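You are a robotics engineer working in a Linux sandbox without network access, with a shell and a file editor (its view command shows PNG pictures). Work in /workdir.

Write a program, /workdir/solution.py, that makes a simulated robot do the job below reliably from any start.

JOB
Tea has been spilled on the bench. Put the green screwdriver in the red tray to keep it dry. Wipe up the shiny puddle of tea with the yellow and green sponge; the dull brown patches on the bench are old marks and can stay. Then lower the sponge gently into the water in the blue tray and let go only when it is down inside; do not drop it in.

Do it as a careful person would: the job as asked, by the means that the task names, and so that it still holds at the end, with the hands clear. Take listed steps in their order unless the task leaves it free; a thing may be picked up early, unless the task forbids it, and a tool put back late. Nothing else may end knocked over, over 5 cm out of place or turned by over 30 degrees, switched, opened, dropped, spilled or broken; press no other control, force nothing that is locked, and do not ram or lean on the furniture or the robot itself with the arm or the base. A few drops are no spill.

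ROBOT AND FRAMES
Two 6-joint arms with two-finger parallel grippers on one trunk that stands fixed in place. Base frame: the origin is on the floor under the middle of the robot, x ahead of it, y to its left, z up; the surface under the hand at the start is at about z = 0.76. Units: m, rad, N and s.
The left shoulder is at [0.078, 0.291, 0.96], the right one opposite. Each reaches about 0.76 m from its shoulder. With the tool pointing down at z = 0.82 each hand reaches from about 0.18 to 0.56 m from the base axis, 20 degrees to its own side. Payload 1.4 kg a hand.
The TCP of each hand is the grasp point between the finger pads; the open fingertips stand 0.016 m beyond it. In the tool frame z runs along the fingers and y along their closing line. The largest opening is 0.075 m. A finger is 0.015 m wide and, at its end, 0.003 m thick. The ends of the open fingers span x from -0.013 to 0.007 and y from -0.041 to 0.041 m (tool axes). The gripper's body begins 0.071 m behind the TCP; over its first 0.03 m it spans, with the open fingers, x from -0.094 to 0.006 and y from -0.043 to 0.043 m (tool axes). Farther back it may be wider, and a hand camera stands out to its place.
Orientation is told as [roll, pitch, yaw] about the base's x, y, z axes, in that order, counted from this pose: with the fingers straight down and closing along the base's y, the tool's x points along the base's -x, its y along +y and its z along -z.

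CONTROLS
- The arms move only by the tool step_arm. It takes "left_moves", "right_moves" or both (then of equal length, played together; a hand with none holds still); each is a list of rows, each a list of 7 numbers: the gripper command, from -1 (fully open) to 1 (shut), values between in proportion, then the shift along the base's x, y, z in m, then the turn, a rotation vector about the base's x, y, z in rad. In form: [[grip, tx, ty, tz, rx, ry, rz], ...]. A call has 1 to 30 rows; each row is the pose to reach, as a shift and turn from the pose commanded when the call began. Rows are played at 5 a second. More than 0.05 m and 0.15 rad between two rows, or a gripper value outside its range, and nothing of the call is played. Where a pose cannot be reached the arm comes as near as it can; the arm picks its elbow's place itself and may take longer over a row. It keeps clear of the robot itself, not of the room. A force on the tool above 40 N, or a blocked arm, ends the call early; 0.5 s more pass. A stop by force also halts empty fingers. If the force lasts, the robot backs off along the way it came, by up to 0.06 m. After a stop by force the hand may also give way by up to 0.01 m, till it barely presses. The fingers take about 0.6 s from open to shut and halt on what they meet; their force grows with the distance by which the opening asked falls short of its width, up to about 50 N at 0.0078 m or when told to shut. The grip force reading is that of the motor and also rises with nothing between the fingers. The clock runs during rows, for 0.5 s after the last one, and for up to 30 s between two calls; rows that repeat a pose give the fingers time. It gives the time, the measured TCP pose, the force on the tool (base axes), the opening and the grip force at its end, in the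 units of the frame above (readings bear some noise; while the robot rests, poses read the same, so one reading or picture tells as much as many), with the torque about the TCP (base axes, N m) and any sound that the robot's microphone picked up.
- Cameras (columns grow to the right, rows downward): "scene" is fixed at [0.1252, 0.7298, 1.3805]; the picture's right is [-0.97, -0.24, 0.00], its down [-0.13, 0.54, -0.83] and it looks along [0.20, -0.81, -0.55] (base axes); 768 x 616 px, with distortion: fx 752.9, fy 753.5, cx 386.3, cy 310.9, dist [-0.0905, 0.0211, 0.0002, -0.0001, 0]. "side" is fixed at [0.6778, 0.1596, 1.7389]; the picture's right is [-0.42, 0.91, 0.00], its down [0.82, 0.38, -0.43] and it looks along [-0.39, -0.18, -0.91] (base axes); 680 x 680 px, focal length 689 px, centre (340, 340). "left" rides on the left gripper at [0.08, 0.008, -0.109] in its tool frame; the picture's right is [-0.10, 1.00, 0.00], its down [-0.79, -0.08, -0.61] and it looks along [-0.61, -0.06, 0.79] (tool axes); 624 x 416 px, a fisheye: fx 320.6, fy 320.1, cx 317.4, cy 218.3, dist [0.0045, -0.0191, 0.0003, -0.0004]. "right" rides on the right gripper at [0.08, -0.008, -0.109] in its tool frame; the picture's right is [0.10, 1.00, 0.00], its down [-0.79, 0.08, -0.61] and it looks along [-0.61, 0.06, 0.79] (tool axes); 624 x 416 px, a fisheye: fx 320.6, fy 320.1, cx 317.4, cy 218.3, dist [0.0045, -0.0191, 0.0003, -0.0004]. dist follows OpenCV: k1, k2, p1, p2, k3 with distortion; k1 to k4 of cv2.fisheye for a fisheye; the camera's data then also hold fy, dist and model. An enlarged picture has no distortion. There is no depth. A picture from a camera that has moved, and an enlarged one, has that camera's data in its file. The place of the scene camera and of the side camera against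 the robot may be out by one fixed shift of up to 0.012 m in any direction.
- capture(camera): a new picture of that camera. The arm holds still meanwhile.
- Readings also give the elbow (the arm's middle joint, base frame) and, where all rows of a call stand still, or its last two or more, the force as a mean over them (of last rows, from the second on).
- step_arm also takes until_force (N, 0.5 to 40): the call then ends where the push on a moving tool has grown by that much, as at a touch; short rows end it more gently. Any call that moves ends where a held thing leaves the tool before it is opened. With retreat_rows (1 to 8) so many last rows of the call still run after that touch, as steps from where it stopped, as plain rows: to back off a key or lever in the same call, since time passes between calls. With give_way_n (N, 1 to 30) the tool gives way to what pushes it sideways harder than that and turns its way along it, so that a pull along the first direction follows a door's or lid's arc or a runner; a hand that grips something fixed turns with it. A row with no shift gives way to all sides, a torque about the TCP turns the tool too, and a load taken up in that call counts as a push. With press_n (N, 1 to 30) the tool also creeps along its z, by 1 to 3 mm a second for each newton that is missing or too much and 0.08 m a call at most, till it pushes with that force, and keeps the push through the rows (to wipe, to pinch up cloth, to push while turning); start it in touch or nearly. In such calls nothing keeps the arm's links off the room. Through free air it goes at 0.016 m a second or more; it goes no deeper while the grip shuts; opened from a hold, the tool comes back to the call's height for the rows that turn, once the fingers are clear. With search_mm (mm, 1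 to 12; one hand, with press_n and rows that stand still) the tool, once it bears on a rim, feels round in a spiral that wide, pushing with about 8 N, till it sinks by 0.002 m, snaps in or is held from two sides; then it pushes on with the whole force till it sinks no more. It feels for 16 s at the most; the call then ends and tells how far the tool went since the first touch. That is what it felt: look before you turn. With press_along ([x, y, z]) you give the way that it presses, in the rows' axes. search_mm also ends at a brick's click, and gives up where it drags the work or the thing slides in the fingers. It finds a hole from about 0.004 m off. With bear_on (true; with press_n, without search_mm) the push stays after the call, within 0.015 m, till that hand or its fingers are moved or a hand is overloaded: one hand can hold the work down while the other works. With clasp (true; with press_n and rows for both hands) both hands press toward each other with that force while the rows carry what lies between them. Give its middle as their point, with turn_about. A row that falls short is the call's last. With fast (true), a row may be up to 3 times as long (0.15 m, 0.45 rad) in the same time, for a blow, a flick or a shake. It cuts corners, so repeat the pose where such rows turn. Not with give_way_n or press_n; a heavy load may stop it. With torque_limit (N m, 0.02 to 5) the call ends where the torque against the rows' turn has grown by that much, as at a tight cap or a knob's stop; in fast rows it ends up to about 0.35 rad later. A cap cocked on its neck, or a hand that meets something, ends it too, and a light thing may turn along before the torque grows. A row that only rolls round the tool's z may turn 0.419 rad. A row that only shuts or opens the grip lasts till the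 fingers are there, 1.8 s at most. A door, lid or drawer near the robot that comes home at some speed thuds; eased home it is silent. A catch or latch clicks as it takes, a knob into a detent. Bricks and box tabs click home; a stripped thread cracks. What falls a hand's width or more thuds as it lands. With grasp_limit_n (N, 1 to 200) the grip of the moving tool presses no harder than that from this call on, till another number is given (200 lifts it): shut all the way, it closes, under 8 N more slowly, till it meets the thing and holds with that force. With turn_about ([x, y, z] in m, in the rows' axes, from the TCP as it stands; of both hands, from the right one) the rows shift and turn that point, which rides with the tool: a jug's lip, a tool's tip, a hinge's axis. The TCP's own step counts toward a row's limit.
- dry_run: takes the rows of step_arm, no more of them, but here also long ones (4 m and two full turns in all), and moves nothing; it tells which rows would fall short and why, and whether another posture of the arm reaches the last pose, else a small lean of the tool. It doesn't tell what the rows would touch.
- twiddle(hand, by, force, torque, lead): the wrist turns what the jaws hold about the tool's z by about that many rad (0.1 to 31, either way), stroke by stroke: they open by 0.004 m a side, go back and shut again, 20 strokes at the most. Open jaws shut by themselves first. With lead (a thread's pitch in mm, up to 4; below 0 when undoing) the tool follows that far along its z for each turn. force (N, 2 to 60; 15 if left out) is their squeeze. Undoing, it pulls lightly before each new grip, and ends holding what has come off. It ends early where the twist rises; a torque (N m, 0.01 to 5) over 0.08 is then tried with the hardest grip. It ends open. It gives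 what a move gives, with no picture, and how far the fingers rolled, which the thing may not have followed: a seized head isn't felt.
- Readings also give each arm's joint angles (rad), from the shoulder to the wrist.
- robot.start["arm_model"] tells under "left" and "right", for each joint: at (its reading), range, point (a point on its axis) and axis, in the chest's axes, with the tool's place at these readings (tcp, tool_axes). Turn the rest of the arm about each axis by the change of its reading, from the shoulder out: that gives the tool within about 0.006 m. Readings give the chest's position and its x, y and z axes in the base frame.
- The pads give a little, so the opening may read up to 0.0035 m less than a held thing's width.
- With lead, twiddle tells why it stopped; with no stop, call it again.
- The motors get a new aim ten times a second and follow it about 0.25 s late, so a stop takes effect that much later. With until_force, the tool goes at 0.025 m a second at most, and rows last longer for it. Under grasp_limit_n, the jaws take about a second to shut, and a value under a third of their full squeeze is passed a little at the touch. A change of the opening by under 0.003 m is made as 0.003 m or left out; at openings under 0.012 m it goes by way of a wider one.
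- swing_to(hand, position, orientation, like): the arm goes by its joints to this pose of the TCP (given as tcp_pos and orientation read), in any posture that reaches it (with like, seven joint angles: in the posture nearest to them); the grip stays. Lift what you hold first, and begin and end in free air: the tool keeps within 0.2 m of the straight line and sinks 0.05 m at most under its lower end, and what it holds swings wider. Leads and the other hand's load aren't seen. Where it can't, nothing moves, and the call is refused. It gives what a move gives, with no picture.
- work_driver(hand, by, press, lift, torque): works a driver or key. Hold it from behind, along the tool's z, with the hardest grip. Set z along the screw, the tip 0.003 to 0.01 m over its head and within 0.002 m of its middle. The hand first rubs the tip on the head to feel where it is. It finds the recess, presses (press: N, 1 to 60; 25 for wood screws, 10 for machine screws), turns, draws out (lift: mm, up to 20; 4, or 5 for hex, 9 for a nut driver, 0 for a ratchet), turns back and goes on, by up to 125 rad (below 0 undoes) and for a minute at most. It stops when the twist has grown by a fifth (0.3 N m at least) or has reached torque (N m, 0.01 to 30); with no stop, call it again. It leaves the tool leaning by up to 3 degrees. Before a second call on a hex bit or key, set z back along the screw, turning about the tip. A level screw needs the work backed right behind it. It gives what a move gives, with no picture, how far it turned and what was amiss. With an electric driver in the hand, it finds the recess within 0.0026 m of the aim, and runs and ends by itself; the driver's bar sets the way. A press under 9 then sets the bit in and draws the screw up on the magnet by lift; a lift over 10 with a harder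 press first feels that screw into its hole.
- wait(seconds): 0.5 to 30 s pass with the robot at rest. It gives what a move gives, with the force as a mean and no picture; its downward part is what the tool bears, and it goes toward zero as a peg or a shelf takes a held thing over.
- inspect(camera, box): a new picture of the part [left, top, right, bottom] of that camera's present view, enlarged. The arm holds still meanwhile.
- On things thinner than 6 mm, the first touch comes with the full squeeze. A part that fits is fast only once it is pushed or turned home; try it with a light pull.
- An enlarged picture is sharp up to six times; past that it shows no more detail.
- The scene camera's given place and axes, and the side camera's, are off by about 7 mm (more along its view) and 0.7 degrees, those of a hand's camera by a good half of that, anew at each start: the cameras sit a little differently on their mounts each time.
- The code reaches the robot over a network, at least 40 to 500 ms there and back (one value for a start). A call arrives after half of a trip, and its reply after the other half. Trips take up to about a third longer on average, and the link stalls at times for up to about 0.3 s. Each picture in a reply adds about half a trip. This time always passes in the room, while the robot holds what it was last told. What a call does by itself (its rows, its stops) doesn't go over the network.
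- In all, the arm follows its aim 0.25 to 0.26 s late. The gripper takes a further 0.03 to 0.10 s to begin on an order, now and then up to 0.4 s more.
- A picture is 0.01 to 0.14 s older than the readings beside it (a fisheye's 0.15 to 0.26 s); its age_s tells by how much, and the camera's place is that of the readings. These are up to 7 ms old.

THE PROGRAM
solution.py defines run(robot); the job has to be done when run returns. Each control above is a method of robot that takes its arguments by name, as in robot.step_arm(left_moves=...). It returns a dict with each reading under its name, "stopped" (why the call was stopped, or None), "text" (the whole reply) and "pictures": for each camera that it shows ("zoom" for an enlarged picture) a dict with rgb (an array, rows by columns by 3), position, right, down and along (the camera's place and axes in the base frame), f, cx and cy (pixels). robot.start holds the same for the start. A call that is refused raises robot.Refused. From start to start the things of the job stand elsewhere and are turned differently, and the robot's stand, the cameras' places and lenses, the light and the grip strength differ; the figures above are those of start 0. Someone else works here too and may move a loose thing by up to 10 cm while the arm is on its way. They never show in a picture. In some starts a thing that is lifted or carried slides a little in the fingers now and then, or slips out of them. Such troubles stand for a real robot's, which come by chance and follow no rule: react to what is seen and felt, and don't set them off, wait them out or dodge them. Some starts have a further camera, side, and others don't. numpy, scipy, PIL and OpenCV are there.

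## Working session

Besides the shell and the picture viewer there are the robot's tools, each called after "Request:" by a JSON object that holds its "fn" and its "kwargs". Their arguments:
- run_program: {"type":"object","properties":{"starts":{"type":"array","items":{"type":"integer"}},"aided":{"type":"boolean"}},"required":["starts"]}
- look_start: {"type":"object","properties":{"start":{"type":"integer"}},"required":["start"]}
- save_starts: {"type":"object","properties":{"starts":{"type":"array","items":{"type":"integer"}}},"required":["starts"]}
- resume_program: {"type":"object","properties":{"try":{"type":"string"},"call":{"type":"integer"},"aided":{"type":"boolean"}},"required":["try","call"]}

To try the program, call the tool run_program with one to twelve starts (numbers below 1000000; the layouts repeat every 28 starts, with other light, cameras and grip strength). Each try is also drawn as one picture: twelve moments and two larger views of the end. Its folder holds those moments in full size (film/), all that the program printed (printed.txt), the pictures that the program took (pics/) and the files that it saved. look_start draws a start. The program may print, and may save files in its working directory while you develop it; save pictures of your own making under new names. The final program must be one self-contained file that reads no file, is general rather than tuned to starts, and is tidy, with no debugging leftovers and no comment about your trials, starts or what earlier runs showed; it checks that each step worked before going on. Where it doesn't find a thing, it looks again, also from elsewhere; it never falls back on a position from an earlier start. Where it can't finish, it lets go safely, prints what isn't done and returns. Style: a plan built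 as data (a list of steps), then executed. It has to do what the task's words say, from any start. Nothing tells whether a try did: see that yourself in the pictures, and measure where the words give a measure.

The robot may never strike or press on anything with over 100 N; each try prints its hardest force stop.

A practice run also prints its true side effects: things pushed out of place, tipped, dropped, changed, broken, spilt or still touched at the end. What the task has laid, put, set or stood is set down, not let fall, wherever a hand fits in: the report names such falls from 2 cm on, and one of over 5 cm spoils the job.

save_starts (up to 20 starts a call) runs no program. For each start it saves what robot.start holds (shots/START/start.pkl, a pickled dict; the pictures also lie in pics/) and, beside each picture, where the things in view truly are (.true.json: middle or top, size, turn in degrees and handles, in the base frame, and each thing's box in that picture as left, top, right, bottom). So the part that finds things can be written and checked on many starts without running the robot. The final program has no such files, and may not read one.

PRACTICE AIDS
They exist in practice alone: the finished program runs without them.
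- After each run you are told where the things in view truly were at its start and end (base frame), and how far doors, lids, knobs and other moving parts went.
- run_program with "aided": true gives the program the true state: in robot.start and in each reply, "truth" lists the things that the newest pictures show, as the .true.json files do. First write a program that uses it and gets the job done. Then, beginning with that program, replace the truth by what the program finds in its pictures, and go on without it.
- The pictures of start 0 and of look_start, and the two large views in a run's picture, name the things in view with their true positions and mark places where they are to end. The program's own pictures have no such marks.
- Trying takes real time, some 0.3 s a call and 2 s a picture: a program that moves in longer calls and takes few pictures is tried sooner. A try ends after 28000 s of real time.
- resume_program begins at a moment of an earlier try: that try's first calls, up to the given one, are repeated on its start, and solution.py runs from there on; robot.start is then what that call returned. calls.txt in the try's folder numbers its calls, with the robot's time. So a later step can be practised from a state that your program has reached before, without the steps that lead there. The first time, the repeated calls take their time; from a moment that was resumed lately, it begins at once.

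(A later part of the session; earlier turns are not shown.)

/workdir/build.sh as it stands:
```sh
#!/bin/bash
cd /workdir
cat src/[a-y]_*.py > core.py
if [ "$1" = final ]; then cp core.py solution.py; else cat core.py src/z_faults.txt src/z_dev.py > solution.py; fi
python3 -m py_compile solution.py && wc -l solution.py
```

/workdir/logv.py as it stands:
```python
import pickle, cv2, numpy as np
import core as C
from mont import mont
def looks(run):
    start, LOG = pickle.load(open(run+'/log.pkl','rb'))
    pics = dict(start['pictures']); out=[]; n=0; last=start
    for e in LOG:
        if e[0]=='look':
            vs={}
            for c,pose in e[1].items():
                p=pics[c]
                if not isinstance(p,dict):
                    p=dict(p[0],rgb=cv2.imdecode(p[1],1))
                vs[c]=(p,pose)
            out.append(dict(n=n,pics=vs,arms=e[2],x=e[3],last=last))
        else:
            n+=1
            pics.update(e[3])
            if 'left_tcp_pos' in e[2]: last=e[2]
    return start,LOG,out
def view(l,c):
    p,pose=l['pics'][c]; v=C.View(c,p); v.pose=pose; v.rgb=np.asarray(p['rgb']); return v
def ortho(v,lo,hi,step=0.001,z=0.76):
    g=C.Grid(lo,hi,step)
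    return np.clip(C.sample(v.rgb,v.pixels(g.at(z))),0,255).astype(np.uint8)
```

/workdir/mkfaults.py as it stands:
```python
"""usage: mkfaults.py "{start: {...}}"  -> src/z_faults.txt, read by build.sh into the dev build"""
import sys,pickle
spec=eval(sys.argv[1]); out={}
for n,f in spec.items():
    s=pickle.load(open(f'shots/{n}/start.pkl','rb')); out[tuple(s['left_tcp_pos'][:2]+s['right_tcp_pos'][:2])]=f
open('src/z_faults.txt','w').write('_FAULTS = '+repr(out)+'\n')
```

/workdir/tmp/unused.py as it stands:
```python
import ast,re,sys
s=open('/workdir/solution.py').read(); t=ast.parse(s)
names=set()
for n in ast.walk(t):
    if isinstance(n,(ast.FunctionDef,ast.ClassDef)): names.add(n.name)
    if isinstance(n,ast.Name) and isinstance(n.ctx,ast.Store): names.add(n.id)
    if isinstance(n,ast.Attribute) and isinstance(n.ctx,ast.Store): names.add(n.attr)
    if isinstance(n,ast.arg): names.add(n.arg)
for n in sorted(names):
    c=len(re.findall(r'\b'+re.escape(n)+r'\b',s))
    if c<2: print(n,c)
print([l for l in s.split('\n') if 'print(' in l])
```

View /workdir/tmp/m1.png

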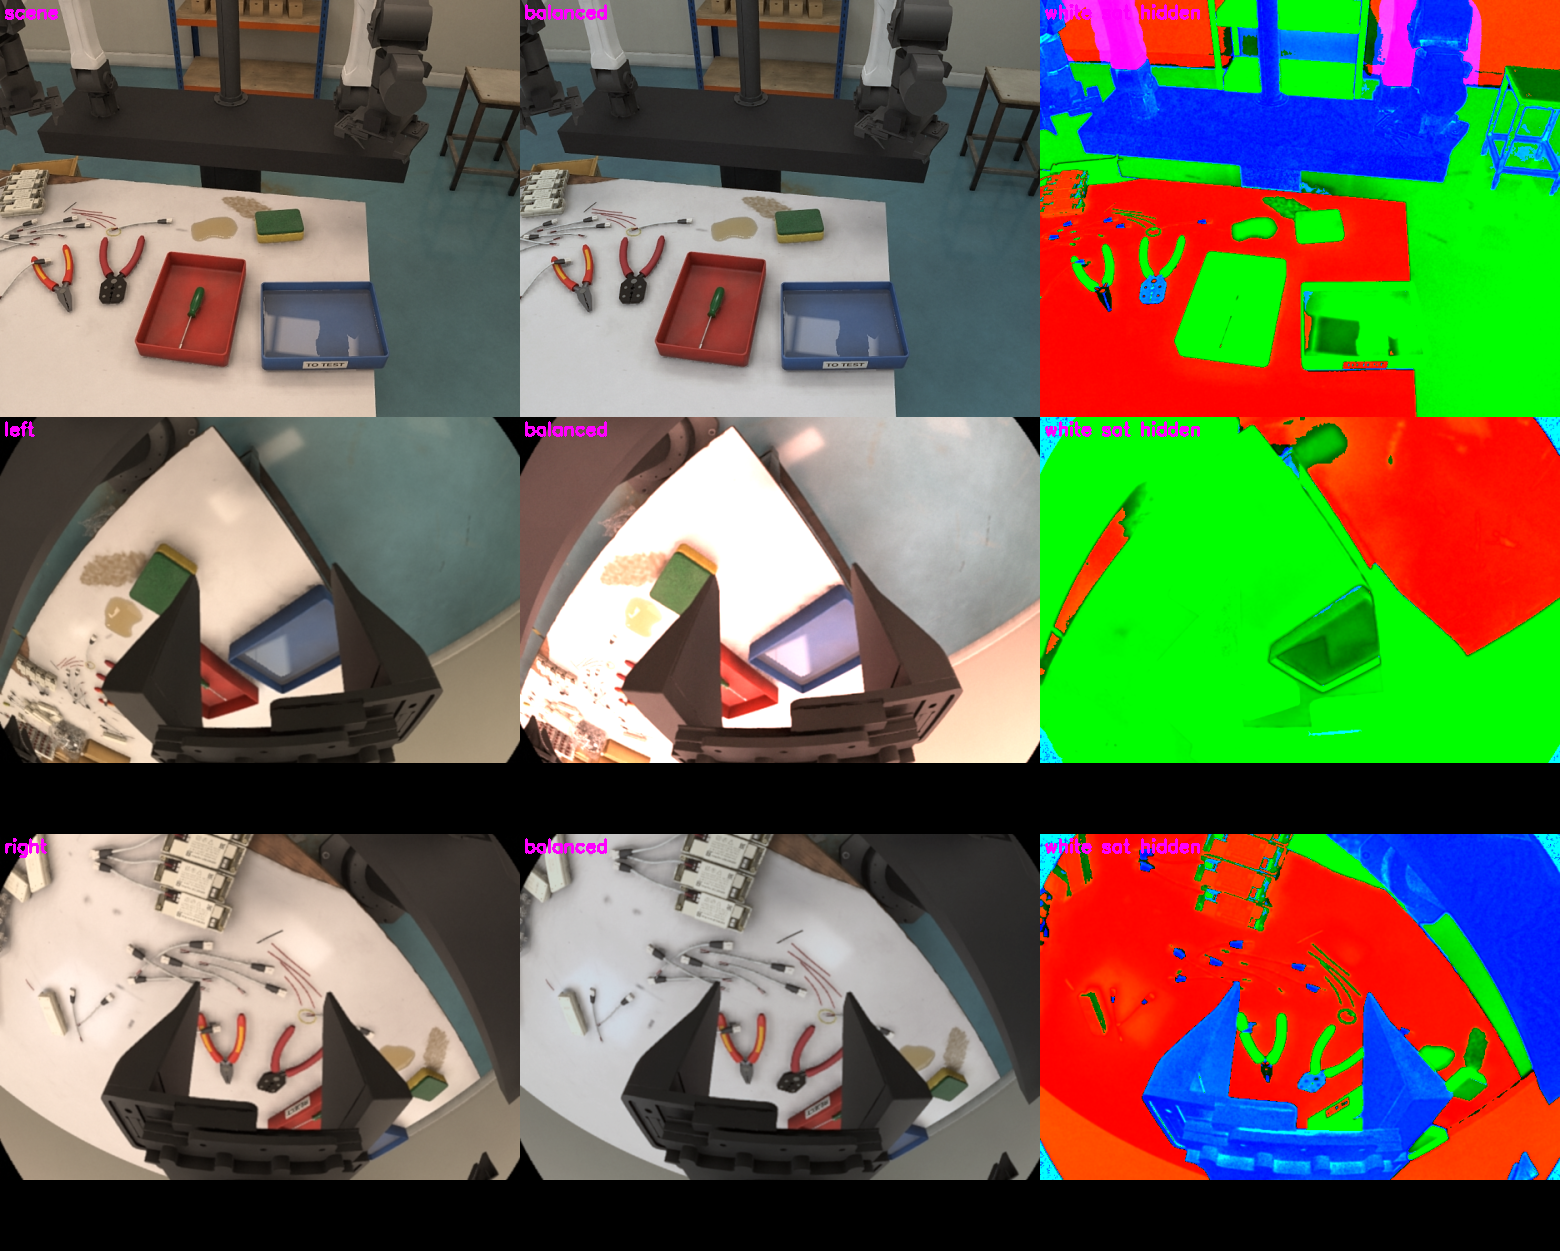

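```bash
cd /workdir && cat wipes.py ends.py
```

```text
import sys,glob,json; sys.path.insert(0,'/workdir')
from logv import *
import core
def pic(p):
    d=json.load(open(p[:-4]+'.json')); d['rgb']=cv2.imread(p)[...,::-1].copy(); return d
G=core.Grid((0.14,-0.14),(0.54,0.34),0.002)
ims=[];lab=[]
for r in sorted(sum((glob.glob('runs/'+a) for a in sys.argv[1:]),[])):
    row=[]
    ps=sorted(glob.glob(r+'/pics/*_side.png')) or sorted(glob.glob(r+'/pics/*_scene.png'))
    sc=sorted(glob.glob(r+'/pics/*_scene.png'))
    for p in (ps[1],ps[-1],sc[-1]):
        d=pic(p); v=core.View(p.split('_')[-1][:-4],d)
        row.append(core.sample(d['rgb'],v.pixels(G.at(0.76))).astype(np.uint8)[::-1,::-1])
    ims.append(np.hstack(row)); lab.append(r[9:])
mont(ims,3,520,'tmp/m1.png',lab)
import sys,glob; sys.path.insert(0,'/workdir')
from logv import *
ims=[];lab=[]
for r in sorted(sum((glob.glob('runs/'+a) for a in sys.argv[1:]),[])):
    im=cv2.imread(r+'/film.png')[...,::-1]; ims.append(im[600:,70:570]); lab.append(r[9:])
mont(ims,4,390,'tmp/m1.png',lab)
```

```bash
cd /workdir && python3 - <<'E'
s=open('wipes.py').read()
s=s.replace("""    ps=sorted(glob.glob(r+'/pics/*_side.png')) or sorted(glob.glob(r+'/pics/*_scene.png'))
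    sc=sorted(glob.glob(r+'/pics/*_scene.png'))
    for p in (ps[1],ps[-1],sc[-1]):""","""    ps=sorted(glob.glob(r+'/pics/*_side.png')); sc=sorted(glob.glob(r+'/pics/*_scene.png'))
    for p in ((ps[1],ps[-1],sc[-1]) if len(ps)>1 else (sc[1],sc[-1])):""")
open('wipes.py','w').write(s)
E
python3 wipes.py '022_*'
```

```text
(no output)
```

View /workdir/tmp/m1.png

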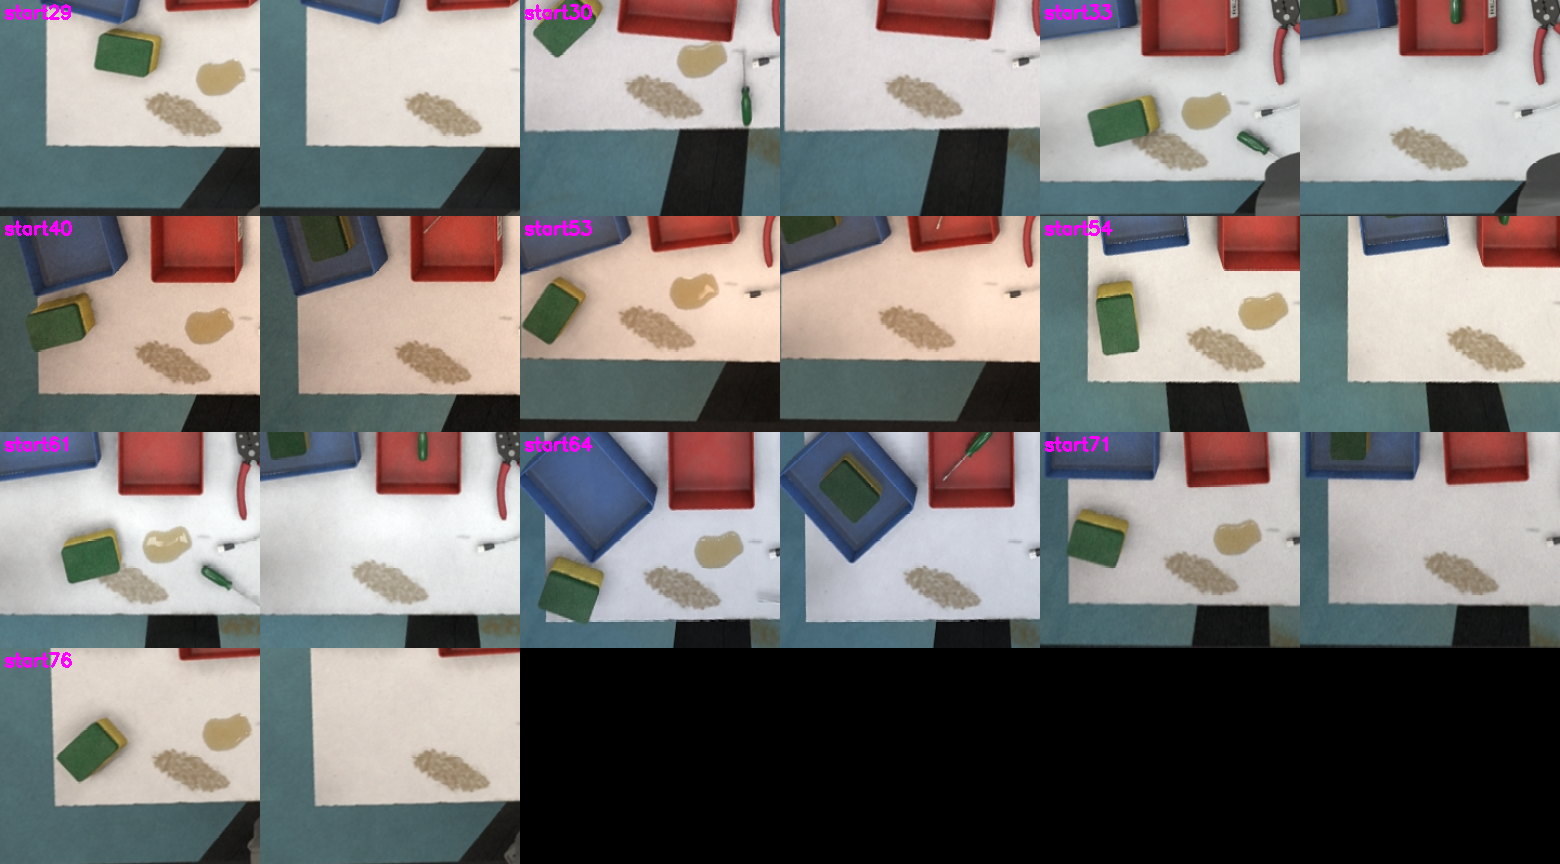

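```bash
cd /workdir && python3 mkfaults.py "{}" && cp -r src tmp/src_022 && ./build.sh final && awk 'length>120' solution.py | wc -l; python3 tmp/unused.py; grep -nE "open\(|pickle|truth|_FAULTS|import " solution.py; grep -niE "#.*(start [0-9]|trial|run [0-9]|layout|earlier)|\"\"\".*(trial|layout|earlier run)" solution.py; md5sum solution.py
```

```text
1374 solution.py
0
['            print("The %s lies in the %s where no hand fits; it is left there." % (thing, tray))', '            print("Setback:", setback)', '            print("Not done:", words)', '        print("Done:", words)']
7:import cv2
8:import numpy as np
9:from scipy.spatial.transform import Rotation
4dd4ed90c440bdf20b2a8a72490f7919  solution.py
```

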